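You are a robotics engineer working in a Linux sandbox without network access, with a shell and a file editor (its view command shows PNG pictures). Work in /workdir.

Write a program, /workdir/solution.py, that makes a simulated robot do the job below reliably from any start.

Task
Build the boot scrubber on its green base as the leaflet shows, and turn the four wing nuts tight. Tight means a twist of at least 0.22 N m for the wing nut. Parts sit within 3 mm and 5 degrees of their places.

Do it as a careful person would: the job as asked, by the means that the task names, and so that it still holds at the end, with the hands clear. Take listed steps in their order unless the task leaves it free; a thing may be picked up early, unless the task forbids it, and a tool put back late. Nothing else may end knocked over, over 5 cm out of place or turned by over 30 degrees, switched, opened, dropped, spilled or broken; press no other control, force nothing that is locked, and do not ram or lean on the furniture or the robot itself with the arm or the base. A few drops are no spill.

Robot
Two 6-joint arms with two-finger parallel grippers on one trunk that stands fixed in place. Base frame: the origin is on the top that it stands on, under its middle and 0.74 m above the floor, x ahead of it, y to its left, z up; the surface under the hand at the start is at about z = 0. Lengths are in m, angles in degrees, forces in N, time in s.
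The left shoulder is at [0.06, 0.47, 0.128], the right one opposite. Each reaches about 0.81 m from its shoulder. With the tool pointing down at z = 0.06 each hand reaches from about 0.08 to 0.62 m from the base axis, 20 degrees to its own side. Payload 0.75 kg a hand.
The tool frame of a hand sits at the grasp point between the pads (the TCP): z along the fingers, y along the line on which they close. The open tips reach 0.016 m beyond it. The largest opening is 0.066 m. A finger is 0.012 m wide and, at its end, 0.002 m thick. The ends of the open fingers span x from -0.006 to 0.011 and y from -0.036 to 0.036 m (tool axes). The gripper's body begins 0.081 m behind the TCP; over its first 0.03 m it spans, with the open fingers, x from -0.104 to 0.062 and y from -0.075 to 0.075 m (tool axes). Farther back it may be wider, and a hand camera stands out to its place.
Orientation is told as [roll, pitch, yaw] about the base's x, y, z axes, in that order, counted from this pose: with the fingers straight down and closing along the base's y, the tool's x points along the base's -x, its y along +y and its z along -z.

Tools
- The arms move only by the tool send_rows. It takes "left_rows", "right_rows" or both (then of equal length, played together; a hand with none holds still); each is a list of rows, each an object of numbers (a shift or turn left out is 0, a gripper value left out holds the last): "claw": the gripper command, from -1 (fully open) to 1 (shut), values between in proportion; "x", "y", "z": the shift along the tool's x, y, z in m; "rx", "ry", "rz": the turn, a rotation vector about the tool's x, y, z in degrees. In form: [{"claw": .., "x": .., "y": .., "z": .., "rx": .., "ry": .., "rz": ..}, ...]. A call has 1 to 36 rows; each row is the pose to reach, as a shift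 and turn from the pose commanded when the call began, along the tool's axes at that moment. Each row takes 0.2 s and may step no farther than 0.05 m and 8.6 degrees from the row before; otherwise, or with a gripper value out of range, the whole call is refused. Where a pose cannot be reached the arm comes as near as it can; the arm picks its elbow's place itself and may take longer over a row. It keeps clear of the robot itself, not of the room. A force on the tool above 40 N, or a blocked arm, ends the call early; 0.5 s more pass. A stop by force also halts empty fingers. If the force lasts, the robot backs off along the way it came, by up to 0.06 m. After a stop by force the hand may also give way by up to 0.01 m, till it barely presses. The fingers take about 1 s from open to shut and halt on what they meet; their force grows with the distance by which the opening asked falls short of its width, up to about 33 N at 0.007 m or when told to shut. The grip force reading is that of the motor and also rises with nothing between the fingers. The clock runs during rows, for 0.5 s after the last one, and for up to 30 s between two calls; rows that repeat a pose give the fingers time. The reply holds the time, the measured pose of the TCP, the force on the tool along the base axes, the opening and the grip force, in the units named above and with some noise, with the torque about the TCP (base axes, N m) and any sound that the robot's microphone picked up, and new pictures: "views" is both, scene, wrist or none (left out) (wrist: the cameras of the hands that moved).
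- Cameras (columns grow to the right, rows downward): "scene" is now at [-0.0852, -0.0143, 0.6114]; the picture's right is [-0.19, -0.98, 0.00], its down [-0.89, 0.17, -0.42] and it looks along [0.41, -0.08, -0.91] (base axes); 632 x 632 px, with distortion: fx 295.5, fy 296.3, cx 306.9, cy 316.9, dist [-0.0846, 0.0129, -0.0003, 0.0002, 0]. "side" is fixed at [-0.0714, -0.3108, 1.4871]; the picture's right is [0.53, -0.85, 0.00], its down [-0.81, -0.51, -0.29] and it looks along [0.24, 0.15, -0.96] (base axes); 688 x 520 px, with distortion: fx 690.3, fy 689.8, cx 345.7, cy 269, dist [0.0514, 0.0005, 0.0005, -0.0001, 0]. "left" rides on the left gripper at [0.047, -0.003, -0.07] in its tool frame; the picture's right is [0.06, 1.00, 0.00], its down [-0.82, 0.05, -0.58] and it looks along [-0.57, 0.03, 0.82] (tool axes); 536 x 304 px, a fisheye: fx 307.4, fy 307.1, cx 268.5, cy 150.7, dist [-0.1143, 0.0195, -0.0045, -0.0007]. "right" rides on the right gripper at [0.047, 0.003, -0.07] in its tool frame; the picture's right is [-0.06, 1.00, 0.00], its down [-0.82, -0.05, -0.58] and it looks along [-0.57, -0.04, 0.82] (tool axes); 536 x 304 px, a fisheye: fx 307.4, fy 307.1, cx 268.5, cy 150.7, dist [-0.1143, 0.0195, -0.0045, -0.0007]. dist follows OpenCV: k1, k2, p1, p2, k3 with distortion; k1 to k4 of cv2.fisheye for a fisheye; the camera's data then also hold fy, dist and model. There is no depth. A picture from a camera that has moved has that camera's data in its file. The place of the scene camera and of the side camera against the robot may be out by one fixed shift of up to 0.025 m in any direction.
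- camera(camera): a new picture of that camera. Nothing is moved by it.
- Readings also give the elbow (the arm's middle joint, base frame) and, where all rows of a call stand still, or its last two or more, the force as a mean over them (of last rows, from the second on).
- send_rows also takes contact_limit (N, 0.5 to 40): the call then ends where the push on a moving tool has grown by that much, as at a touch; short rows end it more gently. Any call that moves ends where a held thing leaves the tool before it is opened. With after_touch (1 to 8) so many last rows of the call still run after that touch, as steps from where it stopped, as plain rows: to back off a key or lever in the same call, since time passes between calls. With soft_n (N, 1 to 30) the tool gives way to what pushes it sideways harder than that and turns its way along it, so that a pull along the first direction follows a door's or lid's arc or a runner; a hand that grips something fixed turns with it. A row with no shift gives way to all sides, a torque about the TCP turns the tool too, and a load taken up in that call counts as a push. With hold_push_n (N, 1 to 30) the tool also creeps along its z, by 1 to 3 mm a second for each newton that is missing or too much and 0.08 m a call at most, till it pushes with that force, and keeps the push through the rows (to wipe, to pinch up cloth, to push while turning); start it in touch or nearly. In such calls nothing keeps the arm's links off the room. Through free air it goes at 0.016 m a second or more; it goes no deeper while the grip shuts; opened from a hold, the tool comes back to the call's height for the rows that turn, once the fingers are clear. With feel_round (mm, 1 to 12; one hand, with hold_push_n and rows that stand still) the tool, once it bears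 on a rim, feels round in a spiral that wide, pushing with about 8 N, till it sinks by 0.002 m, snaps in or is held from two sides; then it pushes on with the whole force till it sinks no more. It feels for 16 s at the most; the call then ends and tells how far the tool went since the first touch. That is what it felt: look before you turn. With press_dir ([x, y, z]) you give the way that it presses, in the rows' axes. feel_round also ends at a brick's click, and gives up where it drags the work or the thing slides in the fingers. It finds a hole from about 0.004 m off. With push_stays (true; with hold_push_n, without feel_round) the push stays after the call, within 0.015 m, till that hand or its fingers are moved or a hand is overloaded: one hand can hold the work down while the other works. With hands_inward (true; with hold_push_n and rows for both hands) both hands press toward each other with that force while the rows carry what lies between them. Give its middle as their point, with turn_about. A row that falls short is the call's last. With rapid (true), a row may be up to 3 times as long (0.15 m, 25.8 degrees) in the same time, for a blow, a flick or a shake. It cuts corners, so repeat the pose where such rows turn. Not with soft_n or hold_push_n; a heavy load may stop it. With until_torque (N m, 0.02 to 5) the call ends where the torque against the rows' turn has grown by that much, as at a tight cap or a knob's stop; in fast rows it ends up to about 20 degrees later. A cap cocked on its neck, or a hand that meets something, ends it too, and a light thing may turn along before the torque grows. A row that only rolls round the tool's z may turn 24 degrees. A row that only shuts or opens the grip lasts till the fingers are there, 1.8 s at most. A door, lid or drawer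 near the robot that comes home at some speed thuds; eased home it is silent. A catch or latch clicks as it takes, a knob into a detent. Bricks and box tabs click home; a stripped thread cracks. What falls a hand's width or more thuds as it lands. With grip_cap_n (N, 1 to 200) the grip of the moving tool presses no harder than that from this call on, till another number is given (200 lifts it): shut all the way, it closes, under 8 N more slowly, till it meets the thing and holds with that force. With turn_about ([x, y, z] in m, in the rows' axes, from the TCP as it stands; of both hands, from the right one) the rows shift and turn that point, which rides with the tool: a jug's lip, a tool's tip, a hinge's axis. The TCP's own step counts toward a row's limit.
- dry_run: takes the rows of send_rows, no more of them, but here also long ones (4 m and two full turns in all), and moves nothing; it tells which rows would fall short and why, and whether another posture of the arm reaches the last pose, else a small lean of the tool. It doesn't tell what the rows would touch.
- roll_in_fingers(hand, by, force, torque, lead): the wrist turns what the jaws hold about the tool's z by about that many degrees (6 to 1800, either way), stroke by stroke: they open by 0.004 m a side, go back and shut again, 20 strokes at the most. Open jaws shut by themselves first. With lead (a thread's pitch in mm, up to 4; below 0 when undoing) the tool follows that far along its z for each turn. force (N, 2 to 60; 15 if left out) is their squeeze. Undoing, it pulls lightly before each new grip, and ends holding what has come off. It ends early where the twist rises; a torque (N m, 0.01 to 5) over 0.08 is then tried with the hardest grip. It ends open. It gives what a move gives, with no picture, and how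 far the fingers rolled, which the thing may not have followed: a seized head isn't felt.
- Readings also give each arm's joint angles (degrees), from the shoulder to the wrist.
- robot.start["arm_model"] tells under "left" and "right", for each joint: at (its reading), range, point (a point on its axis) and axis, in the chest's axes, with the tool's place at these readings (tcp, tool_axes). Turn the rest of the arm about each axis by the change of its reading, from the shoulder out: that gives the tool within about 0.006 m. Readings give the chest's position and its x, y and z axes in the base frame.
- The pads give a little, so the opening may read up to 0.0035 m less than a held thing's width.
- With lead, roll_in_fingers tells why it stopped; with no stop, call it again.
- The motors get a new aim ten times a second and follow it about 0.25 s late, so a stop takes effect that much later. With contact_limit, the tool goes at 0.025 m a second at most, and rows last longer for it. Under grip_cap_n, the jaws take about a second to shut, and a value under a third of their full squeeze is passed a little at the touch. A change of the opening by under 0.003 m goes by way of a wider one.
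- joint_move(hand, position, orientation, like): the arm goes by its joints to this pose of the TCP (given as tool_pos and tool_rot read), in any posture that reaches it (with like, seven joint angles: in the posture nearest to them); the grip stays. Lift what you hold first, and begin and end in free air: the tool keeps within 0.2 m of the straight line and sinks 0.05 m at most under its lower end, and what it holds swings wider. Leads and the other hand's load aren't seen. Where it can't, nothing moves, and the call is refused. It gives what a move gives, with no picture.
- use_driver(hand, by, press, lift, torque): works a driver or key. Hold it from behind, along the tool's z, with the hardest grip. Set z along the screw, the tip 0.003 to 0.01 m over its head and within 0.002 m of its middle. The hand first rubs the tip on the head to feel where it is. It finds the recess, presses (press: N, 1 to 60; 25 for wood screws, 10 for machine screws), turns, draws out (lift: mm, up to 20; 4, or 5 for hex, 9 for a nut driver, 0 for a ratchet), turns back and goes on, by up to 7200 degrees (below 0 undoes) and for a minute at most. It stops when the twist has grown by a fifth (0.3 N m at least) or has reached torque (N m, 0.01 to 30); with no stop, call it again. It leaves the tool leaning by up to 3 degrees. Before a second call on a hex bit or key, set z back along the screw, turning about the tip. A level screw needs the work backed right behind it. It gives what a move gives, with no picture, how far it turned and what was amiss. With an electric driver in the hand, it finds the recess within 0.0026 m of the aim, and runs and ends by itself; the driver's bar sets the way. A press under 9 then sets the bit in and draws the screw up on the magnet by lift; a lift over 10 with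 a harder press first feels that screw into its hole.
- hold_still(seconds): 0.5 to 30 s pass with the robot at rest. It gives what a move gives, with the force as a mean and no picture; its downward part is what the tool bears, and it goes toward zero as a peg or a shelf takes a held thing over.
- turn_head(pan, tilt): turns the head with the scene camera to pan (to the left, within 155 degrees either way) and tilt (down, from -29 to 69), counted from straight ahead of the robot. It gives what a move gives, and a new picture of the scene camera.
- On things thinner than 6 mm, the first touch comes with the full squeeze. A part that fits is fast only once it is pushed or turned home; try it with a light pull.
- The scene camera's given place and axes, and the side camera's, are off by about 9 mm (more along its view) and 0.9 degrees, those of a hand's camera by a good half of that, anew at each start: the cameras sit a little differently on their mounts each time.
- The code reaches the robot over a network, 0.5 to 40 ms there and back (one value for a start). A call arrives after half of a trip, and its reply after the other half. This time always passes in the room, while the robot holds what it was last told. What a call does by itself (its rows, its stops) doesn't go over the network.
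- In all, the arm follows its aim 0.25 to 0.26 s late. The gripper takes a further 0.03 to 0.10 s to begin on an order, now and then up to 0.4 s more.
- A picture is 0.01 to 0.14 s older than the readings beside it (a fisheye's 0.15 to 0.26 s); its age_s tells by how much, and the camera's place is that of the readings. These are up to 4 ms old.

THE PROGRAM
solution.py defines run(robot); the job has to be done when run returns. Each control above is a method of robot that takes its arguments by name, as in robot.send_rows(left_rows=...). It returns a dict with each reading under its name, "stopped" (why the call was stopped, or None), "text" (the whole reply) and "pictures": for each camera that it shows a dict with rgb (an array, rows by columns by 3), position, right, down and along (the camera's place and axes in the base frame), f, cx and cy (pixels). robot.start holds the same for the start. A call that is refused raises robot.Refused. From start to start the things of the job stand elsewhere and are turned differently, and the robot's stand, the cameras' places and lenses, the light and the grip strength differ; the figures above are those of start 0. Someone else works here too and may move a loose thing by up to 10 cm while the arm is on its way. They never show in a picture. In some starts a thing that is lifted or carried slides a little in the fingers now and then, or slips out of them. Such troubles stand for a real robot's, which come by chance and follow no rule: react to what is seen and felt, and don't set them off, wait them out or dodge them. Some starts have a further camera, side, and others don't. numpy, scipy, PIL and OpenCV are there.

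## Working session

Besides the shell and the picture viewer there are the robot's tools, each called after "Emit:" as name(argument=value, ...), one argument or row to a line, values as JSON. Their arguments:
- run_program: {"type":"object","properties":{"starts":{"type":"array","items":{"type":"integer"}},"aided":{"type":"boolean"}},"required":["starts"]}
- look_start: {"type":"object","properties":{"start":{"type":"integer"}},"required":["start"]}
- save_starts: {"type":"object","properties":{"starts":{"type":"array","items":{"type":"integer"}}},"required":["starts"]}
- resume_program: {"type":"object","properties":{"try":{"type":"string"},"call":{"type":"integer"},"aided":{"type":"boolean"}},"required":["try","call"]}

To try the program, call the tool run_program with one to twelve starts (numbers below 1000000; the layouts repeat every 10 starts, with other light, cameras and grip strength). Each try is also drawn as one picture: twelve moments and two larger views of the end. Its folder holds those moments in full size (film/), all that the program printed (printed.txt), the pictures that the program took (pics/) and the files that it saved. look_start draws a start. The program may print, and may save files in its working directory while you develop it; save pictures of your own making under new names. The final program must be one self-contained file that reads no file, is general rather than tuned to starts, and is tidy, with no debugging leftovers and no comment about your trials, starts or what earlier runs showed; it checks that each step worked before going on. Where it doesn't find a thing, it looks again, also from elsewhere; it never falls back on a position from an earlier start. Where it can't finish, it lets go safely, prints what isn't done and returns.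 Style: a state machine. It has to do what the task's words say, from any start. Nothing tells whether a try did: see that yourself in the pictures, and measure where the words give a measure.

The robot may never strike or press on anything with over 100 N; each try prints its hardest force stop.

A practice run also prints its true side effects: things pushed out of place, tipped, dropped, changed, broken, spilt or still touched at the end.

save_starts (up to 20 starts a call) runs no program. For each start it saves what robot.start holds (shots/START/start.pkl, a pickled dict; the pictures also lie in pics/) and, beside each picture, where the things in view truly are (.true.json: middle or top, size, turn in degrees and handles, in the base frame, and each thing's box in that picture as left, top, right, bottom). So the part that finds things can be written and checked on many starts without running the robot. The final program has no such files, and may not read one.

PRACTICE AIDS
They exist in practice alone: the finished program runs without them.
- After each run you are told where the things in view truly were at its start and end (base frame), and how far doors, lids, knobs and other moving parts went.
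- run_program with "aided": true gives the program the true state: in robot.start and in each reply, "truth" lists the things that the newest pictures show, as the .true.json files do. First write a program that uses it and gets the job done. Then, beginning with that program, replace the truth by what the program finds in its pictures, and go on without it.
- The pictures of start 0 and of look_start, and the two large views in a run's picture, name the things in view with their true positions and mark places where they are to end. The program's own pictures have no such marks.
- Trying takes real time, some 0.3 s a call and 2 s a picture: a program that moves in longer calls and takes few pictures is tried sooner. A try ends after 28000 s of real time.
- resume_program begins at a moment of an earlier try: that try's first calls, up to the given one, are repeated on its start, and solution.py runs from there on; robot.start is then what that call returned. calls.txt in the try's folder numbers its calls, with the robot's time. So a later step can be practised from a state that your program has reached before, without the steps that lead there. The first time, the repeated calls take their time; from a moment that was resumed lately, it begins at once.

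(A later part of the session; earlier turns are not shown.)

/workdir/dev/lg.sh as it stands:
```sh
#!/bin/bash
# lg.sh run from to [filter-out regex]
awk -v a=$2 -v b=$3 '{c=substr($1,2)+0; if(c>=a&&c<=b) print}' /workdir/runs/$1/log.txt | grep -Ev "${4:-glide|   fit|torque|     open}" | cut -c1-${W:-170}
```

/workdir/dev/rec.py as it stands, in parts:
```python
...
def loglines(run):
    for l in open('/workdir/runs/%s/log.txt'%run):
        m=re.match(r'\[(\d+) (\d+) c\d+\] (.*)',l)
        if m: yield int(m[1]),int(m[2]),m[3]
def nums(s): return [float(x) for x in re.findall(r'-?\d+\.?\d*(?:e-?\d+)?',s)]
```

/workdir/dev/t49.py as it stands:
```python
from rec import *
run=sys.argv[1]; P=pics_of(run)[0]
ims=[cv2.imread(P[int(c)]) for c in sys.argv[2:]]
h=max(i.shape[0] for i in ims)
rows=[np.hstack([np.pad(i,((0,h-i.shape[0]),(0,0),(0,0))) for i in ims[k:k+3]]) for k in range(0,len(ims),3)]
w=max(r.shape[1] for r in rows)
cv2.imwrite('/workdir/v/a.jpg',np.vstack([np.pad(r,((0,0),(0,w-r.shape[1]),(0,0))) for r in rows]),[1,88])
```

```bash
cd /workdir/dev; W=200 ./lg.sh 029_start88 285 400 "   fit|agree" | head -120
```

```text
[285 665 c45]   pinpoint True [137.2   2.1  -0.5] 90.3
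[285 665 c45] == grasp right scraper bar seat 0 tilt 0 at [137.   2.  -0.] 90 to [ 250. -153.]
[287 671 c46]   still_there True
[288 673 c46]      glide r z 69.9 err [-0.1  0.7 -0.5  0.1 -0.1  0.1] F [0.8, 1.1, 2.4] o 20.8 
[289 676 c46]      glide r z 34.9 err [-0.2  0.1 -0.1  0.3 -0.1 -0.1] F [-1.0, 1.7, 1.3] o 20.8 
[290 677 c46]      glide r z 29.9 err [-0.5 -1.  -1.8 -0.5  0.  -0.1] F [-0.6, -4.5, 0.8] o 20.8 
[291 679 c46]      glide r z 29.9 err [ 0.4  0.2  0.2  0.   0.1 -0.1] F [-0.3, 4.9, -1.6] o 20.8 
[292 680 c46]      open r 0.0 -> 3.3
[293 682 c46]      glide r z 95.0 err [ 0.1 -0.3  3.2  0.1 -0.  -0.2] F [0.1, 0.1, -3.4] o 3.3 
[293 682 c46] == bring
[297 700 c46]   go_and_see l True
[297 700 c46] == align
[299 700 c49]   held 0.62 True from target [  1.8  -3.5 140.3   0.2  -0.1   0.3] in hand [ 0.8 -0.2 -0.2  0.1  0.7 -0.2]
[300 704 c49]      glide r z 194.6 err [ 0.4  0.1 -0.1 -0.   0.1  0.3] F [-2.1, -4.4, -3.7] o 3.3 
[301 706 c49]      glide r z 163.3 err [-0.4  0.7  0.   0.1 -0.2 -0. ] F [-0.1, 0.9, 1.0] o 3.3 
[303 706 c51]   held 0.62 True from target [  0.7   0.3 109.8  -0.3   0.8  -0.5] in hand [ 1.4 -0.5 -1.3 -0.9  0.4  0.2]
[303 706 c51] == insert
[304 710 c51]      glide r z 157.0 err [-0.8  0.2  0.1 -0.1  0.2 -0.1] F [2.6, 4.9, 0.1] o 3.3 
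[305 712 c51]      glide r z 154.0 err [-0.8 -0.  -0.1  0.2  0.   0.1] F [1.9, 3.1, 0.4] o 3.3 
[306 713 c51]      glide r z 154.0 err [ 0.9 -0.9  0.2 -0.1  0.2 -0.1] F [-2.3, -3.8, -2.9] o 3.3 
[307 714 c51]      glide r z 154.0 err [ 0.2 -0.4 -0.8 -0.   0.1 -0. ] F [2.0, 2.6, -0.2] o 3.3 
[308 717 c51]      glide r z 146.5 err [-0.3  0.4  1.   0.  -0.4  0.2] F [0.6, 0.8, 2.1] o 3.3 
[310 717 c53]   held 0.61 True from target [ 1.2  0.  94.8  0.4 -0.1  0.8] in hand [ 1.5 -0.4 -1.5 -1.1  0.9 -0.4]
[310 717 c53]   on_pegs True
[310 717 c53] == lower
[311 721 c53] !! send_rows stopped in row 14 (right hand): the force on the tool changed by as much as was asked; the {} []
[311 721 c53]      glide r z 55.6 err [-1.3  1.1 57.1  0.4 -0.   0.8] F [1.2, 4.0, -8.3] o 3.3 STOP
[315 721 c56]   held 0.65 True from target [-0.1 -0.2 60.2 -5.3 -0.9  0.3] in hand [ 3.4 -0.6 -1.5 -0.3 -4.8 -0. ]
[315 721 c56]   held 0.65 True from target [-0.1 -0.2 60.2 -5.3 -0.9  0.3] in hand [ 3.4 -0.6 -1.5 -0.3 -4.8 -0. ]
[316 732 c56]   FEEL (np.float64(0.05624192247324694), 0.0015)
[317 736 c56]      glide r z 56.1 err [-0.7  1.6  9.3 -0.3  0.1  0. ] F [-0.2, 4.9, 1.9] o 3.3 
[318 739 c56]      glide r z 51.6 err [-1.   0.8  8.6 -0.2  0.1 -0. ] F [1.0, 4.0, 1.8] o 3.3 
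[320 739 c57]   held 0.62 True from target [ 0.1 -0.6  7.2 -3.3  0.1  0.2] in hand [ 4.1 -0.7 -1.2 -0.3 -7.9 -0.3]
[321 748 c57]   FEEL (np.float64(0.0031729258553435113), 0.0015)
[322 749 c57]      glide r z 56.5 err [-1.3 -0.3  7.7 -0.8  0.1  0. ] F [0.5, 4.1, 0.2] o 3.3 
[323 752 c57]      glide r z 52.0 err [-0.9 -0.4  8.  -1.  -0.1 -0.1] F [-0.8, 2.2, 1.3] o 3.3 
[325 752 c57]   held 0.63 True from target [ 0.4 -1.2  5.9 -0.7  0.7  0.1] in hand [ 3.4 -0.4 -0.7 -1.  -7.5 -0.3]
[326 760 c57]   FEEL (np.float64(0.0018654758310591366), 0.0015)
[327 762 c57]      glide r z 56.8 err [-0.8 -0.8  6.3 -0.8 -0.1  0. ] F [0.1, 1.6, -0.3] o 3.3 
[328 764 c57]      glide r z 52.3 err [-1.  -0.7  8.4 -0.5 -0.2  0.1] F [0.0, 3.2, 2.0] o 3.3 
[330 764 c58]   held 0.60 True from target [-0.6 -0.9  7.2 -0.6 -0.7 -0.1] in hand [ 2.8 -0.6 -1.1 -0.4 -7.6 -0.2]
[331 773 c58]   FEEL (np.float64(0.0031546534373904367), 0.0015)
[331 773 c58] SETBACK lower Setback('the scraper bar stuck on its way down') 
[331 773 c58] == recover
[332 775 c58]      glide r z 83.8 err [ 0.1  0.3  4.8 -0.7 -0.2 -0.1] F [0.6, 6.2, -6.7] o 3.3 
[333 777 c58]      glide r z 108.5 err [ 0.5  0.6  5.1 -0.6 -0.  -0.3] F [1.5, 4.6, -7.9] o 3.3 
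[334 780 c58]      glide r z 133.7 err [ 0.4 -0.2  4.6 -0.6  0.2 -0.2] F [1.7, 3.7, -5.8] o 3.3 
[335 782 c58]      glide r z 158.3 err [ 0.1 -0.4  4.3 -1.3  0.  -0.4] F [0.7, -0.1, -3.7] o 3.3 
[336 784 c58]      glide r z 182.6 err [ 0.8 -2.   6.  -0.9  0.2 -0.6] F [-0.2, 0.3, -3.6] o 3.3 
[337 786 c58]      glide r z 208.6 err [ 0.5 -0.2  7.1 -0.6  0.2 -0.3] F [-0.6, -2.1, -3.9] o 3.3 
[337 786 c58] == lay_down
[340 794 c58]      glide r z 35.0 err [ 0.2  1.3  1.8  0.3  0.  -0.3] F [-0.6, 0.0, 3.1] o 3.3 
[341 796 c58]      glide r z 29.0 err [ 1.2  1.7  2.4  0.4 -0.2 -0.1] F [-0.1, 1.3, 1.9] o 3.3 
[342 797 c58]      open r 21.0 -> 21.3
[343 800 c58]      glide r z 84.6 err [-0.  -2.1 -0.8 -0.4 -0.  -0.2] F [1.6, -0.5, -3.0] o 21.3 
[343 800 c58] == choose
[343 800 c58] == review
[349 824 c60]   track_base True [ 317.72 -153.31    2.49] -0.21
[349 824 c60] == choose
[350 826 c62]   track_base True [ 317.72 -153.31    2.49] -0.21
[352 831 c62] stock sid(310,-444) sid(262,-340) cov(315,-540) cov(319,-600) scr(137,-152) scr(589,46) spa(458,-496) spa(479,-360) spa(429,-327) win(443,-448) win(447,-604) win(535,-118) win(466,-248)
[352 831 c62] == inspect right scraper bar seat 0 tilt 0 at [ 138. -153.    0.] 69 to [ 250. -153.]
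[354 841 c63]   go_and_see r True
[355 841 c63]   pinpoint True [ 139.7 -148.9    0.7] 67.4
[355 841 c63] == grasp right scraper bar seat 0 tilt 0 at [ 140. -149.    1.] 67 to [ 250. -153.]
[358 848 c63]   still_there True
[359 849 c63]      glide r z 70.9 err [0.1 2.2 0.  0.2 0.1 0.2] F [-0.9, 1.1, 1.4] o 21.3 
[360 850 c63]      glide r z 70.9 err [ 0.4  0.1  0.2  0.1 -0.1 -0. ] F [0.7, 3.7, -0.6] o 21.3 
[361 854 c63]      glide r z 35.9 err [ 0.1  0.6  2.3 -0.1  0.1 -0.1] F [-0.6, -0.9, 2.2] o 21.3 
[362 855 c63]      glide r z 30.9 err [-0.   0.7  0.6 -0.1 -0.2  0.2] F [-0.1, 1.0, 1.4] o 21.3 
[363 856 c63]      open r 0.0 -> 3.3
[364 859 c63]      glide r z 95.2 err [ 0.7 -0.6 -1.3 -0.4 -0.1 -0. ] F [-0.2, -0.9, -3.8] o 3.3 
[364 859 c63] == bring
[367 875 c64]   go_and_see l True
[367 875 c64] == align
[369 875 c65]   held 0.65 True from target [  0.6  -4.1 140.1   0.4   1.1   0.1] in hand [ 0.7 -0.2  0.2 -1.   0.6 -0.1]
[370 878 c65]      glide r z 194.5 err [-0.6 -0.2 -1.2  0.1  0.1  0.1] F [-0.7, -4.6, -3.8] o 3.3 
[371 880 c65]      glide r z 163.5 err [-0.5  0.8 -0.1 -0.   0.1  0.2] F [0.3, 0.5, 0.9] o 3.3 
[373 880 c67]   held 0.67 True from target [  0.6   0.4 109.3  -0.3   0.3   0.1] in hand [ 0.9 -0.4 -0.3 -1.1  0.4 -0.1]
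[373 880 c67] == insert
[374 883 c67]      glide r z 157.9 err [ 0.1  1.1  0.9 -0.1 -0.3  0.2] F [2.7, 3.5, -1.1] o 3.3 
[375 885 c67]      glide r z 154.9 err [-0.3 -0.4 -0.4  0.1 -0.1 -0.1] F [2.1, 1.9, -1.5] o 3.3 
[376 887 c67]      glide r z 147.4 err [-0.3  0.3  0.1  0.1  0.2  0.1] F [1.5, 0.1, 1.0] o 3.3 
[378 887 c67]   held 0.58 True from target [ 0.9  0.2 93.1  0.1  0.1  0.4] in hand [ 0.9 -0.3 -0.2 -1.   0.4 -0.3]
[378 887 c67]   on_pegs True
[378 887 c67] == lower
[379 894 c67]      glide r z 57.0 err [-1.4  0.8 -1.5 -0.1 -0.1  0.3] F [-0.3, 0.8, 1.0] o 3.3 
[380 895 c67]      glide r z 52.5 err [-1.5  0.2  1.3  0.1  0.1 -0. ] F [-1.8, 0.1, 2.4] o 3.3 
[382 895 c68]   held 0.61 True from target [ 0.   0.6 -0.6  0.2  0.6 -0.2] in hand [ 0.5 -0.5 -0.3 -1.4  0.4 -0.2]
[383 897 c68]      open r 17.0 -> 17.3
[383 897 c68] == verify
[384 902 c68]      glide r z 176.2 err [ 0.9 -1.4  0.5 -0.1  0.1 -0.2] F [1.0, 0.5, -2.2] o 17.3 
[386 902 c69] == count_in
[386 902 c69] == choose
[386 902 c69] == inspect right scraper bar seat None tilt 45 at [590.  47.   0.] -100 to [120. -75.]
[388 906 c69]   go_and_see r True
[389 906 c70]   pinpoint True [586.   48.5   0.1] 80.7
[389 906 c70] == grasp right scraper bar seat None tilt 36 at [586.  48.   0.] 81 to [ 140. -100.]
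[391 910 c70]   still_there True
[392 912 c70]      glide r z 63.8 err [ 0.3 -0.8  0.5 -0.2  0.2  0.1] F [-7.2, -5.4, 0.9] o 20.9 
[393 915 c70]      glide r z 35.5 err [ 0.2 -0.5 -0.8 -0.  -0.   0.2] F [-8.1, -5.9, 0.5] o 20.9 
[394 916 c70]      glide r z 31.4 err [ 0.1  0.2  0.1  0.  -0.2  0.2] F [-8.5, -5.2, 0.9] o 20.9 
[395 918 c70]      open r 0.0 -> 3.3
[396 920 c70]      glide r z 86.7 err [-0.4 -0.6 -0.6 -0.1  0.1 -0. ] F [8.8, 5.9, -1.6] o 3.3 
[396 920 c70] == lay_down
[398 931 c70]      glide r z 36.8 err [ 0.6  0.7 -0.5 -0.1 -0.4  0. ] F [0.6, 1.2, 1.3] o 3.3 
[399 933 c70]      glide r z 30.8 err [ 2.   1.8  2.6  0.2 -0.5 -0. ] F [-0.9, -0.8, 7.4] o 3.3 
[400 934 c70]      open r 21.0 -> 21.3
```

```bash
cd /workdir/dev; W=200 ./lg.sh 029_start90 150 215 "agree" | head -90; W=200 ./lg.sh 029_start91 605 650 "agree|   fit" | head -50
```

```text
[150 318 c22]      open l 42.0 -> 42.1
[151 320 c22]      glide l z 75.5 err [ 1.5 -1.2  1.1  0.1  0.   0.2] F [0.0, 0.2, -2.8] o 42.1 
[151 320 c22] == choose
[151 320 c22] == inspect right red sole brush seat 1 tilt 0 at [120.   0.   0.] 112 to [ 315. -126.]
[156 341 c23]   go_and_see r True
[157 341 c23]    fit d157_3_try_posture.jpg 76/95 | -0.2 0.1 -0.2 -0.0 0.0 0.5
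[157 341 c23]   pinpoint True [120.    0.   -0.2] 112.8
[157 341 c23] == grasp right red sole brush seat 1 tilt 0 at [120.   0.  -0.] 113 to [ 315. -126.]
[159 345 c23]    fit d159_4_still_there.jpg 23/25 | 0.4 -0.4 -0.1 -0.0 -0.0 -0.2
[159 345 c23]   still_there True
[160 346 c23]      glide r z 62.6 err [-0.  -0.2 -1.3  0.4 -0.   0.1] F [-0.9, 0.5, 2.1] o 42.1 
[161 349 c23]      glide r z 27.6 err [ 0.2  0.2 -0.2  0.1 -0.3  0.1] F [0.4, 0.4, 2.0] o 42.1 
[162 351 c23]      glide r z 22.6 err [-0.6  0.1  0.2 -0.1 -0.1  0.1] F [-0.9, 0.1, 2.1] o 42.1 
[163 352 c23]      open r 0.0 -> 27.0
[164 354 c23]      glide r z 87.1 err [ 0.4 -1.5  0.6 -0.1  0.1 -0. ] F [-0.9, -0.4, -3.4] o 21.1 
[164 354 c23] == bring
[168 375 c23]   go_and_see l True
[168 375 c23] == align
[170 375 c24]    fit d170_5_register.jpg 142/187 12/30 57/62 | 0.3 -0.2 0.2 -0.0 -0.0 0.1
[170 375 c24]    fit d170_6_register.jpg 142/187 12/30 57/62 | 0.3 -0.2 0.2 -0.0 -0.0 0.1
[170 375 c24]    fit d170_7_measure_held.jpg 0/0 1/72 83/87 0/0 21/23 142/187 12/30 57/62 | 0.1 -0.3 -0.0 -0.1 0.0 -0.0 | 0.0 -0.0 -0.1 -0.0 0.2 -0.0 | 0.0 0.0 -0.0 0.0 0.0 -0.0
[170 375 c24]    fit d170_8_measure_held.jpg 0/20 23/69 84/88 0/0 20/23 153/191 11/20 57/62 | 0.2 -0.1 0.0 -0.1 0.0 -0.0 | 0.5 0.0 1.1 -0.0 0.9 0.0 | 0.0 0.0 -0.0 -0.0 -0.0 -0.0
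[170 375 c24]    fit d170_9_measure_held.jpg 0/20 24/70 84/87 0/0 20/23 153/192 11/20 57/62 | 0.2 -0.1 0.0 -0.1 0.0 -0.0 | 0.2 0.0 1.0 -0.0 0.7 0.0 | 0.0 0.0 -0.0 -0.0 -0.0 0.0
[170 375 c24]   held 0.26 True from target [ 0.4 -2.4 65.4 -0.2 -5.9 -0.4] in hand [ 0.7 -0.  10.2 -0.   6.5  0. ]
[170 375 c24] SETBACK align Setback('the red sole brush is not seen in the fingers') 
[170 375 c24] == recover
[170 375 c24] == lay_down
[173 388 c25] !! send_rows stopped in row 15 (right hand): the force on the tool changed by as much as was asked; the {} []
[173 388 c25]      glide r z 28.0 err [ 0.4  3.5 13.2  1.  -0.3  0.4] F [0.7, 0.1, 0.7] o 21.1 STOP
[174 389 c25]      open r 42.0 -> 42.1
[176 392 c25]      glide r z 96.2 err [-0.5 -0.2 -1.7 -0.3 -0.  -0. ] F [0.6, -0.4, -3.2] o 42.1 
[176 392 c25] == choose
[176 392 c25] == review
[181 415 c27]    fit d181_0_track_base.jpg 130/148 20/21 20/20 | 0.1 0.1 0.0 -0.0 -0.0 0.0
[181 415 c27]   track_base True [ 315.62 -149.16    2.69] 0.19
[181 415 c27] == choose
[182 417 c28]    fit d182_1_track_base.jpg 131/148 20/21 19/19 | -0.0 0.0 0.0 -0.0 -0.0 -0.0
[182 417 c28]   track_base True [ 315.62 -149.16    2.69] 0.19
[184 422 c30] stock sid(294,-336) sid(292,-440) red(137,-122) bla(107,124) cov(230,-564) scr(258,366) scr(513,109) spa(475,-248) spa(581,-99) spa(423,-376) spa(403,-612) win(399,-540) win(719,-207) wi
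[184 422 c30] == inspect right red sole brush seat 1 tilt 0 at [ 137. -122.    0.] 67 to [ 316. -126.]
[186 435 c30]   go_and_see r True
[187 435 c30]    fit d187_2_try_posture.jpg 96/112 | 0.3 -0.5 -0.2 -0.0 0.0 -0.2
[187 435 c30]   pinpoint True [ 140.3 -121.    -0.2] 67.7
[187 435 c30] == grasp right red sole brush seat 1 tilt 0 at [ 140. -121.   -0.] 68 to [ 316. -126.]
[189 438 c30]    fit d189_3_still_there.jpg 23/23 | -0.2 0.1 -0.0 -0.0 0.0 0.0
[189 438 c30]   still_there True
[190 439 c30]      glide r z 62.8 err [ 0.5  0.2 -1.5  0.1 -0.1  0.1] F [0.1, 0.3, 1.9] o 42.1 
[191 442 c30]      glide r z 27.8 err [-0.5  0.7  0.4  0.   0.2 -0.1] F [-0.5, 0.7, 1.4] o 42.1 
[192 444 c30]      glide r z 22.8 err [ 0.1  0.3 -0.2  0.  -0.   0.1] F [0.0, 0.2, 1.6] o 42.1 
[193 445 c30]      open r 0.0 -> 27.0
[194 447 c30]      glide r z 87.2 err [-1.2 -0.4 -0.6 -0.3  0.2  0.2] F [-0.2, -0.1, -3.8] o 27.0 
[194 447 c30] == bring
[198 466 c31]   go_and_see l True
[198 466 c31] == align
[200 466 c31]    fit d200_4_register.jpg 140/179 30/30 59/62 | 0.5 -0.1 0.2 0.0 -0.0 0.1
[200 466 c31]    fit d200_5_register.jpg 140/179 30/30 59/62 | 0.5 -0.1 0.2 0.0 -0.0 0.1
[200 466 c31]    fit d200_6_measure_held.jpg 0/0 70/71 84/85 0/0 22/22 143/180 30/30 59/61 | 0.3 -0.6 -0.1 -0.2 0.0 -0.0 | 0.1 0.0 1.0 -0.1 0.2 0.0 | 0.0 0.1 -0.0 0.0 0.0 -0.0
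[200 466 c31]    fit d200_7_measure_held.jpg 0/0 70/71 84/85 0/0 22/22 141/180 30/30 59/61 | 0.4 -0.6 -0.1 -0.2 0.0 -0.0 | 0.1 0.0 0.3 -0.1 -0.3 0.0 | 0.0 0.0 -0.0 0.0 0.0 -0.0
[200 466 c31]   held 0.94 True from target [-0.1 -0.8 75.1  0.1  0.3 -0.5] in hand [ 0.4 -0.   0.3 -0.1 -0.2  0. ]
[201 468 c31]      glide r z 107.1 err [-0.3 -0.9 -0.6 -0.3  0.2  0. ] F [-3.0, -4.2, -1.0] o 27.0 
[202 471 c31]      glide r z 56.0 err [ 0.6  1.  -0.7 -0.1 -0.2  0.2] F [0.9, 0.3, 1.5] o 27.0 
[204 471 c32]    fit d204_8_register.jpg 154/198 14/14 58/61 | 0.3 -0.1 0.0 -0.0 -0.1 0.0
[204 471 c32]    fit d204_9_register.jpg 154/198 14/14 58/61 | 0.3 -0.1 0.0 -0.0 -0.1 0.0
[204 471 c32]    fit d204_0_measure_held.jpg 0/0 35/39 71/74 19/36 0/22 154/198 12/12 58/61 | 0.5 -0.1 -0.0 -0.0 0.1 -0.0 | 0.4 -0.0 -0.3 -0.0 -0.1 0.0 | 0.0 -0.0 -0.0 -0.0 0.0 0.0
[204 471 c32]    fit d204_1_measure_held.jpg 0/0 33/38 71/74 19/36 0/22 154/198 12/12 58/61 | 0.5 -0.1 0.0 -0.0 0.1 -0.0 | 0.3 -0.0 0.3 -0.0 -0.6 0.0 | 0.0 -0.0 -0.0 -0.0 0.0 -0.0
[204 471 c33]    fit d204_2_measure_held.jpg 0/0 35/39 71/74 19/36 0/22 154/198 12/12 58/61 | 0.4 -0.1 0.0 -0.0 0.1 -0.0 | -0.1 -0.0 -0.3 -0.0 -0.2 -0.0 | 0.0 -0.0 -0.0 -0.0 -0.0 0.0
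[204 471 c33]   held 0.83 True from target [ 0.4  1.2 23.7 -0.3 -0.3  0.2] in hand [ 0.8  0.   0.  -0.  -0.1  0. ]
[204 471 c33] == insert
[205 474 c33]      glide r z 50.7 err [ 1.2  0.1  0.7  0.  -0.1 -0.1] F [0.3, -0.3, 0.9] o 27.0 
[206 475 c33]      glide r z 47.7 err [-0.6 -0.7 -1.1  0.   0.2 -0.2] F [0.7, 1.2, 0.3] o 27.0 
[207 477 c33]      glide r z 47.7 err [-0.2 -1.3 -1.  -0.4  0.   0. ] F [-2.0, -3.3, -0.7] o 27.0 
[208 478 c33]      glide r z 47.7 err [ 0.1  0.7  0.7  0.  -0.   0.1] F [-1.6, -1.5, -2.3] o 27.0 
[209 479 c33]      glide r z 47.7 err [ 0.   0.7  0.6  0.  -0.   0. ] F [1.5, 2.7, -2.1] o 27.0 
[210 482 c33]      glide r z 40.2 err [ 0.1  0.1  0.4  0.2 -0.   0. ] F [0.2, 0.9, 0.6] o 27.0 
[212 482 c33]    fit d212_3_register.jpg 139/180 22/24 59/62 | 0.3 -0.1 0.0 -0.1 -0.0 0.1
[212 482 c33]    fit d212_4_register.jpg 139/181 22/24 59/62 | 0.3 -0.1 0.0 -0.1 -0.0 0.1
[212 482 c33]    fit d212_5_measure_held.jpg 0/0 30/36 60/65 23/40 0/21 138/181 22/24 59/62 | 0.6 0.3 0.3 -0.0 0.1 -0.0 | -0.1 -0.0 -0.2 -0.0 0.0 -0.0 | 0.0 -0.0 -0.0 -0.0 0.0 -0.0
[212 482 c33]   held 0.77 True from target [ 0.2  0.3  8.8  0.2 -0.1 -0. ] in hand [ 0.7  0.  -0.2 -0.  -0.1 -0. ]
[212 482 c33]   on_pegs True
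[212 482 c33] == lower
[213 484 c33]      glide r z 34.5 err [ 0.1  0.8  1.5  0.2 -0.1  0. ] F [0.0, 0.2, 0.5] o 27.0 
[214 485 c33]      glide r z 30.0 err [ 0.3  0.5  1.7  0.2 -0.1  0. ] F [-0.7, 1.3, 3.4] o 27.0 
[605 1368 c101]   pinpoint True [102.3  -0.4  -1. ] 90.1
[605 1368 c101] == grasp left cover strip seat 1 tilt 0 at [102.  -0.  -1.] 90 to [264. 212.]
[607 1371 c101]   still_there True
[608 1373 c101]      glide l z 56.6 err [-0.3  0.8 -1.4  0.3  0.3 -0. ] F [0.2, 0.5, 1.6] o 40.0 
[609 1375 c101]      glide l z 21.6 err [ 1.2  0.1  2.2  0.  -0.1 -0.1] F [0.2, -1.6, 1.4] o 40.0 
[610 1376 c101] !! send_rows  {} ['left hand out of reach, approached as far as the arm can']
[610 1376 c101]      glide l z 16.6 err [ 1.2  0.3  7.   0.  -0.1 -0.1] F [1.2, -1.2, 0.7] o 40.0 
[612 1378 c101] !! send_rows  {} ['left hand out of reach, approached as far as the arm can']
[612 1378 c101]      glide l z 16.6 err [ 1.7 -0.6  4.9 -0.6 -0.2 -0. ] F [1.0, -1.0, 1.9] o 40.0 
[614 1380 c101] !! send_rows  {} ['left hand out of reach, approached as far as the arm can']
[614 1380 c101]      glide l z 16.6 err [ 1.5 -1.9  2.9 -1.  -0.2 -0.1] F [1.2, 2.4, 0.9] o 40.0 
[616 1382 c101] !! send_rows  {} ['left hand out of reach, approached as far as the arm can']
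[616 1382 c101]      glide l z 16.6 err [ 1.4 -2.4  2.  -1.1 -0.2 -0. ] F [0.2, 1.1, 1.0] o 40.0 
[617 1382 c101] !! send_rows  {} ['left hand out of reach, approached as far as the arm can']
[617 1382 c101]      glide l z 16.6 err [ 1.4 -2.5  2.  -1.1 -0.2 -0.1] F [0.7, 1.2, 1.5] o 40.0 
[618 1383 c101] !! send_rows  {} ['left hand out of reach, approached as far as the arm can']
[618 1383 c101]      glide l z 16.6 err [ 1.4 -2.5  1.9 -1.1 -0.2 -0.1] F [0.1, 1.2, 2.2] o 40.0 
[619 1384 c101] !! send_rows  {} ['left hand out of reach, approached as far as the arm can']
[619 1384 c101]      glide l z 16.6 err [ 1.3 -2.4  1.8 -1.1 -0.2 -0.1] F [0.6, 1.7, 1.0] o 40.0 
[619 1384 c101] SETBACK grasp Setback('the fingers did not get down') 
[619 1384 c101] == recover
[620 1385 c101]      open l 48.0 -> 48.0
[621 1387 c101]      glide l z 38.3 err [-0.2  1.7 -5.7  1.   0.   0. ] F [0.2, 0.2, -2.4] o 48.0 
[622 1389 c101]      glide l z 52.7 err [-0.6  2.2 -5.3  1.   0.1  0. ] F [-0.3, 0.0, -1.8] o 48.0 
[623 1390 c101]      open r 47.8 -> 47.8
[623 1390 c101] == choose
[623 1390 c101] == review
[627 1407 c103]   track_base True [265.09 100.04   2.12] 0.32
[627 1407 c103] == choose
[628 1410 c105]   track_base True [265.09 100.04   2.12] 0.32
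[630 1415 c106] stock cov(99,-2) win(371,-408) win(359,-184) win(443,71) win(411,200)
[630 1415 c106] == inspect left cover strip seat 1 tilt 8 at [99. -2.  0.] 90 to [264. 212.]
[632 1430 c106]   go_and_see l True
[633 1430 c106]   pinpoint True [102.3  -0.2  -1.5] 90.1
[633 1430 c106] == grasp left cover strip seat 1 tilt 8 at [102.  -0.  -1.] 90 to [264. 212.]
[635 1434 c106]   still_there True
[636 1435 c106]      glide l z 55.8 err [ 0.4  0.6 -4.   0.4  0.1  0.1] F [0.6, -2.7, 0.8] o 40.0 
[637 1437 c106]      glide l z 55.8 err [-0.   1.8 -0.4  0.5 -0.   0.2] F [0.1, -1.6, -1.6] o 40.0 
[638 1438 c106]      glide l z 55.8 err [ 0.3 -0.7  1.6 -0.3 -0.1  0.2] F [-0.1, 0.0, -2.2] o 40.0 
[639 1441 c107] !! send_rows  {} ['left hand out of reach, approached as far as the arm can']
[639 1441 c107]      glide l z 21.1 err [-0.3 -0.7  4.  -0.1 -0.1 -0.1] F [0.2, -0.2, 1.2] o 40.0 
[641 1443 c107] !! send_rows  {} ['left hand out of reach, approached as far as the arm can']
[641 1443 c107]      glide l z 16.2 err [-0.3 -1.5  3.7 -0.4 -0.1 -0. ] F [0.5, -0.6, 1.7] o 40.0 
[643 1445 c107] !! send_rows  {} ['left hand out of reach, approached as far as the arm can']
[643 1445 c107]      glide l z 16.2 err [ 0.  -2.3  3.5 -0.6 -0.1 -0. ] F [0.9, 1.4, -0.2] o 40.0 
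[645 1447 c107] !! send_rows  {} ['left hand out of reach, approached as far as the arm can']
[645 1447 c107]      glide l z 16.2 err [-0.6 -2.4  1.8 -0.8  0.  -0. ] F [0.5, -2.2, 0.5] o 40.0 
[646 1447 c107] !! send_rows  {} ['left hand out of reach, approached as far as the arm can']
[646 1447 c107]      glide l z 16.2 err [-0.5 -0.6  1.2 -0.3 -0.1 -0. ] F [-0.9, 4.2, 1.0] o 40.0 
[647 1448 c107]      open l 0.0 -> 26.8
```

```bash
cd /workdir/dev; cat > t70.py <<'E'
from rec import *
from collections import Counter
for d in sorted(glob.glob('/workdir/runs/02[289]_start*')):
    run=os.path.basename(d); st=None; head=None; C=Counter()
    for c,t,s in loglines(run):
        if s.startswith('== '):
            st=s.split()[1]
            if st=='grasp': head=s[9:]
        if s.startswith('!!') and 'out of reach' in s: C[(st,head)]+=1
    for k,n in C.items(): print(run[-2:],n,*k)
S=Counter()
for d in sorted(glob.glob('/workdir/runs/02[89]_start*')):
    for c,t,s in loglines(os.path.basename(d)):
        if s.startswith('== grasp') and 'None' in s: S[tuple(nums(s.split(' to ')[1]))]+=1
print(S)
E
python3 t70.py
```

```text
51 4 grasp left cover strip seat 1 tilt 0 at [101.  -2.  -1.] 90 to [265. 213.]
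52 2 lay_down right wing nut seat None tilt 45 at [ 429. -113.   -0.] 98 to [140.   0.]
58 7 inspect right red sole brush seat 1 tilt 0 at [138.   1.   1.] 90 to [ 317. -130.]
71 1 grasp left cover strip seat 1 tilt 0 at [103.  -1.  -1.] 90 to [265. 213.]
88 1 inspect right spacer tube seat 0 tilt 0 at [ 473. -356.   -1.] 0 to [ 249. -265.]
91 7 grasp left cover strip seat 1 tilt 0 at [102.  -0.  -1.] 90 to [264. 212.]
91 5 grasp left cover strip seat 1 tilt 8 at [102.  -0.  -1.] 90 to [264. 212.]
Counter({(140.0, 0.0): 69, (120.0, 0.0): 14, (400.0, 275.0): 7, (100.0, 0.0): 5, (420.0, 325.0): 4, (400.0, 325.0): 3, (140.0, -100.0): 2, (440.0, -375.0): 2, (180.0, -25.0): 1})
```

```bash
cd /workdir/dev; ls ../runs/029_start88/d3[12]*measure* ../runs/029_start88/d330*; python3 t49.py 029_start88 314 315 319 320 329 330
```

```text
../runs/029_start88/d310_0_measure_held.jpg
../runs/029_start88/d310_1_measure_held.jpg
../runs/029_start88/d313_3_measure_held.jpg
../runs/029_start88/d315_5_measure_held.jpg
../runs/029_start88/d315_6_measure_held.jpg
../runs/029_start88/d315_7_measure_held.jpg
../runs/029_start88/d315_8_measure_held.jpg
../runs/029_start88/d320_0_measure_held.jpg
../runs/029_start88/d320_1_measure_held.jpg
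../runs/029_start88/d325_3_measure_held.jpg
../runs/029_start88/d330_4_register.jpg
../runs/029_start88/d330_5_measure_held.jpg
```

View /workdir/v/a.jpg

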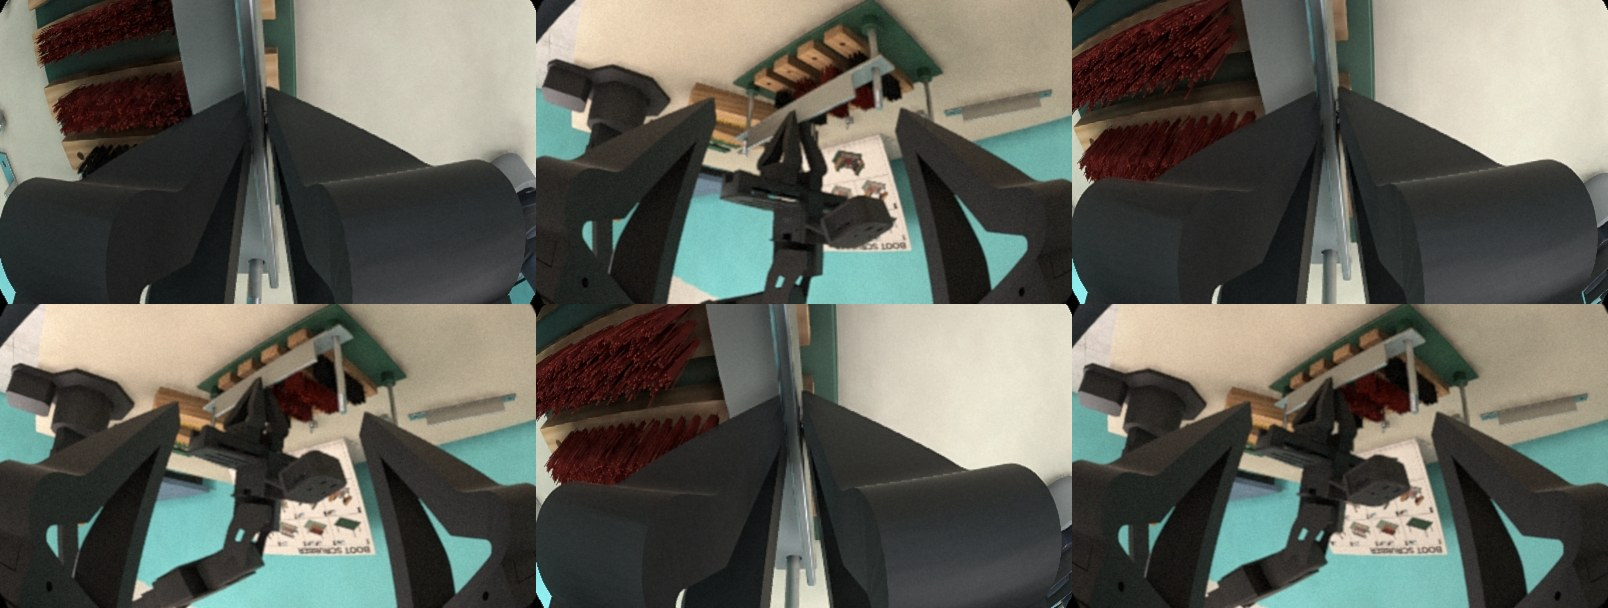

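```bash
cd /workdir/dev; W=200 ./lg.sh 029_start81 305 345 "agree|   fit" | head -50; W=200 ./lg.sh 029_start87 280 310 "agree|   fit" | head -40
```

```text
[306 635 c69]   held 0.67 True from target [ 1.  -2.  94.2 -2.7 -0.3 -0.1] in hand [-5.1 -0.5 -2.2  0.3 14.8  0. ]
[306 635 c69]   on_pegs False
[307 639 c69]      glide l z 161.7 err [ 0.  -0.3 -1.8  0.4  0.1 -0.2] F [-3.9, 6.2, -2.7] o 3.2 
[307 639 c69] == align
[309 639 c71]   held 0.66 True from target [  0.1  -1.7 109.3   0.3   0.1  -0.1] in hand [-5.  -0.6 -2.3  0.2 14.5  0. ]
[310 642 c71]      glide l z 159.9 err [ 0.7 -1.8  1.4 -0.  -0.   0. ] F [4.5, -8.1, 0.1] o 3.2 
[311 643 c71]      glide l z 159.6 err [-0.9 -0.7  1.7 -0.4 -0.   0. ] F [5.3, -6.9, -0.3] o 3.2 
[313 643 c73]   held 0.64 True from target [ -0.6  -0.3 110.2  -0.2   0.   -0. ] in hand [-4.9 -0.6 -2.3  0.2 14.2  0. ]
[313 643 c73] == insert
[314 647 c73]      glide l z 154.7 err [ 0.4 -0.7 -2.  -0.1 -0.1 -0.1] F [-1.9, 0.9, 0.0] o 3.2 
[315 648 c73]      glide l z 151.7 err [ 1.6  0.4 -0.1 -0.   0.   0.1] F [2.3, -3.5, -0.1] o 3.2 
[316 650 c73]      glide l z 151.7 err [ 0.4 -0.2 -0.1 -0.  -0.1  0. ] F [3.7, -5.7, -0.8] o 3.2 
[317 652 c73]      glide l z 144.2 err [-0.3 -0.6  3.2 -0.6 -0.3  0. ] F [4.6, -6.1, 2.1] o 3.2 
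[319 652 c74]   held 0.56 True from target [-0.4  0.4 97.  -1.1 -0.7  0.3] in hand [-5.2 -0.5 -2.2 -0.4 14.8 -0.5]
[319 652 c74]   on_pegs False
[320 661 c74]   FEEL (np.float64(0.094), 0.0045000000000000005)
[321 662 c74]      glide l z 143.6 err [-0.  -0.5  1.5 -0.3 -0.1 -0. ] F [-4.7, 6.6, -1.1] o 3.2 
[323 662 c75]   held 0.66 True from target [-0.1 -3.  94.6 -2.6  0.8 -0.4] in hand [-5.7 -0.6 -2.2  0.3 16.6  0. ]
[323 662 c75]   on_pegs False
[324 666 c75]      glide l z 161.3 err [-0.4 -0.4 -0.3  0.2  0.  -0.1] F [-3.3, 4.9, -2.5] o 3.2 
[324 666 c75] == align
[326 666 c77]   held 0.57 True from target [ -0.4  -0.  110.7   0.2   0.1  -0.1] in hand [-5.7 -0.6 -2.1  0.2 16.6  0. ]
[326 666 c77] SETBACK align Setback('the scraper bar has slid too far in the fingers') 
[326 666 c77] == recover
[327 670 c77]      glide l z 181.1 err [ 0.3 -0.5 -0.5  0.1 -0.2 -0.1] F [-5.3, 7.9, -4.4] o 3.2 
[328 672 c77]      glide l z 200.5 err [-0.4  0.3 -1.4  0.  -0.  -0.1] F [-4.7, 7.6, -4.0] o 3.2 
[328 672 c77] == lay_down
[331 681 c77]      glide l z 35.0 err [ 0.8  0.2  0.4 -0.  -0.2  0.3] F [1.2, -0.7, 1.9] o 3.2 
[332 683 c77]      glide l z 29.0 err [ 0.7 -0.2  1.3 -0.1 -0.3 -0.1] F [0.3, -0.9, 2.7] o 3.2 
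[333 684 c77]      open l 21.0 -> 21.3
[334 686 c77]      glide l z 84.1 err [-1.2 -0.1 -1.4 -0.   0.3 -0.1] F [0.4, -1.2, -2.4] o 21.3 
[334 686 c77] == choose
[334 686 c77] == review
[338 706 c79]   track_base True [264.9  100.77   2.76] 0.46
[338 706 c79] == choose
[339 709 c80]   track_base True [264.9  100.77   2.76] 0.46
[341 714 c81] stock sid(174,-180) sid(210,-80) cov(291,-280) cov(287,-340) scr(390,305) spa(396,-41) spa(437,-434) spa(445,-160) spa(532,134) win(407,204) win(447,75) win(359,-184) win(375,-412)
[341 714 c81] == inspect left scraper bar seat 1 tilt 0 at [391. 306.   0.] -22 to [333. 101.]
[342 722 c82]   go_and_see l True
[343 722 c82]   pinpoint True [388.5 304.4   0.4] -22.1
[343 722 c82] == grasp left scraper bar seat 1 tilt 0 at [389. 304.   0.] -22 to [333. 101.]
[345 726 c83]   still_there True
[281 654 c59] == choose
[281 654 c59] == inspect left scraper bar seat None tilt 0 at [218. 609.  13.] -164 to [220. 400.]
[282 661 c59]   go_and_see l True
[283 661 c61]   pinpoint True [224.3 598.7  -0.2] -162.0
[283 661 c61] == grasp left scraper bar seat 0 tilt 0 at [224. 599.  -0.] -162 to [252. 100.]
[285 666 c61]   still_there True
[286 668 c61]      glide l z 70.2 err [ 0.2  0.4  0.4  0.1 -0.   0.1] F [-0.2, 0.5, 2.2] o 20.6 
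[287 671 c61]      glide l z 35.2 err [ 1.2 -2.   0.3 -0.2 -0.1 -0.7] F [0.7, -0.3, 2.0] o 20.6 
[288 672 c61]      glide l z 30.2 err [-0.7  1.   0.5  0.   0.   0.2] F [0.6, 0.0, 1.6] o 20.6 
[289 674 c61]      glide l z 30.2 err [ 0.4  0.2 -0.2  0.2 -0.2  0.1] F [0.4, 1.0, 2.2] o 20.6 
[290 675 c61]      open l 0.0 -> 3.4
[291 677 c61]      glide l z 94.9 err [-2.4  0.1 -3.  -0.   0.7 -0.1] F [-0.9, 0.6, -6.0] o 3.4 
[291 677 c61] == bring
[295 694 c62]   go_and_see r True
[295 694 c62] == align
[297 694 c67]   held 0.67 True from target [ -0.6  -4.3 144.4 -19.7   0.7   0.5] in hand [  4.6   0.1   1.1  -0.7 -19.5  -0.4]
[297 694 c67] SETBACK align Setback('the scraper bar has slid too far in the fingers') 
[297 694 c67] == recover
[298 701 c67]      glide l z 218.7 err [-0.4  0.7 -0.1  0.2  0.2 -0.1] F [-1.6, 3.0, -4.2] o 3.2 
[299 703 c67]      glide l z 238.6 err [-0.3 -0.1  0.4  0.  -0.   0. ] F [-2.9, 5.6, -4.8] o 3.2 
[299 703 c67] == lay_down
[303 723 c67]      glide l z 35.0 err [ 0.  -1.   1.5  0.1 -0.1 -0.1] F [0.2, -2.0, 2.2] o 3.4 
[304 725 c67]      glide l z 29.0 err [-0.  -0.8  0.9 -0.2 -0.1 -0.1] F [0.7, -0.9, 2.3] o 3.4 
[305 726 c67]      open l 21.0 -> 21.2
[306 729 c67]      glide l z 84.9 err [-0.3  1.3 -0.2  0.1  0.2  0.2] F [-1.3, -0.7, -2.0] o 21.2 
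[306 729 c67] == choose
[306 729 c67] == review
[309 741 c69]   track_base True [319.68 100.15   2.75] 0.06
[309 741 c69] == choose
[310 744 c71]   track_base True [319.68 100.15   2.75] 0.06
```

```bash
cd /workdir/dev; cat > t71.py <<'E'
from rec import *
from collections import Counter
for d in sorted(glob.glob('/workdir/runs/029_start*')):
    run=os.path.basename(d); C=Counter(); head=None; T={}
    for c,t,s in loglines(run):
        if s.startswith('== '):
            st=s.split()[1]; C[st]+=1
            if st=='grasp': head=' '.join(s.split()[3:5])
        if 'FEEL' in s: C['feel:'+head]+=1
        if 'pinpoint False' in s: C['pinF']+=1
        if 'go_and_see' in s and 'False' in s: C['gasF:'+st+str(head)]+=1
        if s.startswith('!!') and 'torque grew' not in s and 'reach' not in s: C['stop:'+st]+=1
    print(run[-2:],{k:v for k,v in C.items() if ':' in k or k in('pinF','align','search','lay_down','draw_near','start_nut','tighten')})
E
python3 t71.py
```

```text
80 {'align': 18, 'lay_down': 3, 'feel:scraper bar': 2, 'stop:lower': 1, 'search': 2, 'feel:wing nut': 2, 'start_nut': 4, 'tighten': 4}
81 {'align': 23, 'feel:scraper bar': 4, 'lay_down': 6, 'feel:spacer tube': 1, 'start_nut': 4, 'tighten': 4, 'feel:wing nut': 2}
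82 {'align': 18, 'draw_near': 2, 'lay_down': 3, 'feel:scraper bar': 1, 'pinF': 2, 'feel:spacer tube': 1, 'feel:side brush': 1, 'start_nut': 4, 'tighten': 4}
83 {'align': 18, 'lay_down': 6, 'feel:side brush': 1, 'feel:cover strip': 1, 'feel:wing nut': 2, 'start_nut': 4, 'tighten': 4, 'search': 3, 'gasF:searchwing nut': 1}
84 {'align': 18, 'lay_down': 6, 'start_nut': 4, 'tighten': 4, 'feel:wing nut': 1}
85 {'align': 18, 'feel:scraper bar': 2, 'lay_down': 4, 'start_nut': 4, 'tighten': 4, 'search': 3}
86 {'align': 18, 'search': 1, 'lay_down': 7, 'feel:side brush': 1, 'feel:wing nut': 4, 'start_nut': 4, 'tighten': 4}
87 {'align': 24, 'feel:scraper bar': 1, 'search': 10, 'lay_down': 9, 'feel:spacer tube': 1, 'feel:wing nut': 1, 'start_nut': 7, 'tighten': 4, 'gasF:searchwing nut': 3}
88 {'align': 21, 'lay_down': 8, 'feel:black sole': 1, 'feel:red sole': 1, 'stop:lower': 1, 'feel:scraper bar': 4, 'search': 1, 'feel:side brush': 3, 'start_nut': 4, 'tighten': 4, 'feel:wing nut': 2}
89 {'align': 19, 'feel:scraper bar': 1, 'feel:spacer tube': 1, 'lay_down': 4, 'search': 2, 'gasF:searchspacer tube': 1, 'feel:cover strip': 1, 'start_nut': 4, 'tighten': 4, 'feel:wing nut': 1}
90 {'align': 19, 'feel:red sole': 1, 'lay_down': 5, 'stop:lay_down': 1, 'feel:scraper bar': 1, 'feel:spacer tube': 1, 'feel:side brush': 1, 'search': 1, 'start_nut': 4, 'tighten': 4, 'feel:wing nut': 3}
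91 {'align': 19, 'feel:spacer tube': 1, 'lay_down': 5, 'feel:side brush': 1, 'start_nut': 5, 'tighten': 4}
```

```bash
cd /workdir/dev; W=200 ./lg.sh 029_start81 255 306 "agree|   fit" | head -70; python3 t49.py 029_start81 281 282 286 287 318 319
```

```text
[256 548 c47]   held 0.64 True from target [  0.9   1.4 142.7   0.    0.2  -0.1] in hand [-0.3 -0.5 -2.6  0.2  0.3 -0.1]
[257 551 c47]      glide l z 194.9 err [ 0.1  0.9  0.1  0.1 -0.  -0. ] F [0.9, -1.5, -1.4] o 3.2 
[258 554 c47]      glide l z 161.2 err [-0.7 -0.6 -0.3  0.  -0.1  0.2] F [1.4, -0.4, 0.8] o 3.2 
[260 554 c50]   held 0.51 True from target [ -1.2  -0.6 108.6  -1.   -0.2  -0.5] in hand [-0.5 -0.4 -2.8  0.   1.2  0.6]
[260 554 c50] == insert
[261 558 c50]      glide l z 155.9 err [ 0.2 -0.1 -0.1  0.5  0.1 -0.4] F [-3.3, 4.1, -2.4] o 3.2 
[262 559 c50]      glide l z 152.9 err [-0.5 -0.6  1.3  0.2  0.2 -0.3] F [4.3, -5.2, -0.5] o 3.2 
[263 560 c50]      glide l z 152.9 err [-0.8 -0.3  0.5 -0.   0.1  0.3] F [4.1, -6.3, -0.1] o 3.2 
[264 562 c50]      glide l z 152.9 err [-0.4 -0.4  0.3 -0.1 -0.   0.2] F [3.5, -5.1, -0.1] o 3.2 
[265 563 c50]      glide l z 152.9 err [-0.2  0.   0.2 -0.1 -0.   0.1] F [-2.4, 1.4, -0.3] o 3.2 
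[266 565 c50]      glide l z 145.4 err [ 1.4 -0.7  2.9 -0.3 -0.1  0. ] F [0.4, -1.2, 2.5] o 3.2 
[268 565 c51]   held 0.63 True from target [ 1.7 -0.9 96.3 -1.5  0.5  0.4] in hand [-0.9 -0.4 -2.4  0.5  2.2  0.2]
[268 565 c51]   on_pegs False
[269 574 c51]   FEEL (np.float64(0.094), 0.003)
[270 576 c51]      glide l z 145.3 err [ 0.8  0.5  1.4 -0.1 -0.2 -0. ] F [-0.8, 0.5, 1.9] o 3.2 
[272 576 c52]   held 0.67 True from target [ 0.9  0.2 94.6 -2.3 -0.1  0.1] in hand [-1.6 -0.5 -2.5  0.4  4.4  0. ]
[272 576 c52]   on_pegs False
[273 579 c52]      glide l z 163.0 err [ 0.2  0.  -2.6 -0.1  0.2  0.1] F [-3.2, 3.5, -3.2] o 3.2 
[273 579 c52] == align
[275 579 c54]   held 0.63 True from target [  0.1  -0.2 107.9  -0.8   0.3   0.1] in hand [-1.8 -0.4 -2.4  0.4  5.  -0. ]
[276 583 c54]      glide l z 159.8 err [ 1.1  0.9 -0.9  0.1  0.2  0.2] F [-3.6, 5.8, -2.6] o 3.2 
[277 584 c54]      glide l z 161.0 err [-0.1 -0.6  0.9  0.1  0.1 -0.1] F [0.5, 1.4, -3.1] o 3.2 
[279 584 c57]   held 0.61 True from target [ -0.2   1.4 109.9  -0.4   0.1  -0.3] in hand [-1.9 -0.4 -2.4  0.4  5.6 -0. ]
[279 584 c57] == insert
[280 588 c57]      glide l z 155.9 err [ 0.8  0.1 -1.4 -0.2 -0.1 -0.2] F [2.0, -0.8, 1.0] o 3.2 
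[281 590 c57]      glide l z 152.9 err [ 0.5  0.1 -1.4 -0.1  0.  -0.2] F [2.0, -2.3, 1.5] o 3.2 
[282 591 c57]      glide l z 152.9 err [-0.7  0.2 -0.3  0.   0.   0. ] F [-1.7, 1.7, -2.8] o 3.2 
[283 593 c57]      glide l z 145.4 err [-0.2 -0.5 -0.2 -0.3 -0.2  0.1] F [0.7, 0.3, 1.1] o 3.2 
[285 593 c58]   held 0.68 True from target [-0.2 -2.8 93.3 -3.2  0.1  0.2] in hand [-2.7 -0.4 -2.5  0.5  8.2 -0.1]
[285 593 c58]   on_pegs False
[286 602 c58]   FEEL (np.float64(0.094), 0.003)
[287 604 c58]      glide l z 144.6 err [-0.   0.5  1.8 -0.2 -0.1 -0.2] F [-2.1, 3.8, 0.4] o 3.2 
[289 604 c59]   held 0.69 True from target [ 0.1  0.1 94.6 -2.4 -0.1 -0.3] in hand [-3.1 -0.5 -2.5  0.4 10.2  0.1]
[289 604 c59]   on_pegs False
[290 607 c59]      glide l z 162.2 err [-0.5  0.8  0.1  0.1 -0.2 -0.1] F [-3.5, 6.1, -3.6] o 3.2 
[290 607 c59] == align
[292 607 c63]   held 0.65 True from target [ -0.2   1.2 110.8  -0.3  -0.1  -0.1] in hand [-3.8 -0.4 -2.2  0.4 10.8  0. ]
[293 613 c63]      glide l z 162.2 err [-0.1  0.5  0.   0.1  0.   0. ] F [-4.7, 5.9, -2.6] o 3.2 
[294 614 c63]      glide l z 160.4 err [-0.1 -0.5  0.4  0.1 -0.1  0. ] F [0.0, 1.2, -1.2] o 3.2 
[296 614 c66]   held 0.63 True from target [  0.   -0.4 109.9   0.2   0.   -0. ] in hand [-3.8 -0.5 -2.5  0.3 10.6  0. ]
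[296 614 c66] == insert
[297 618 c66]      glide l z 155.2 err [-1.1 -1.   3.2  0.1  0.1 -0. ] F [4.4, -6.9, -0.2] o 3.2 
[298 620 c66]      glide l z 152.2 err [-0.4  1.1  1.6 -0.1 -0.1  0.1] F [3.4, -7.3, -0.6] o 3.2 
[299 622 c66]      glide l z 152.2 err [ 0.1  0.4  0.1 -0.2 -0.2  0.1] F [-2.3, 3.9, -1.6] o 3.2 
[300 624 c66]      glide l z 144.7 err [ 0.5  0.2  1.1 -0.2 -0.2  0. ] F [0.7, -0.3, 2.6] o 3.2 
[302 624 c67]   held 0.66 True from target [ 0.6 -0.2 94.7 -2.5  0.1  0. ] in hand [-4.5 -0.5 -2.5  0.4 12.8 -0. ]
[302 624 c67]   on_pegs False
[303 634 c67]   FEEL (np.float64(0.094), 0.0045000000000000005)
[304 635 c67]      glide l z 143.9 err [ 0.6 -1.2  1.2 -0.5 -0.4  0. ] F [4.9, -7.4, 0.3] o 3.2 
[306 635 c69]   held 0.67 True from target [ 1.  -2.  94.2 -2.7 -0.3 -0.1] in hand [-5.1 -0.5 -2.2  0.3 14.8  0. ]
[306 635 c69]   on_pegs FalseTraceback (most recent call last):
  File "/workdir/dev/t49.py", line 3, in <module>
    ims=[cv2.imread(P[int(c)]) for c in sys.argv[2:]]
                    ~^^^^^^^^
KeyError: 281
```

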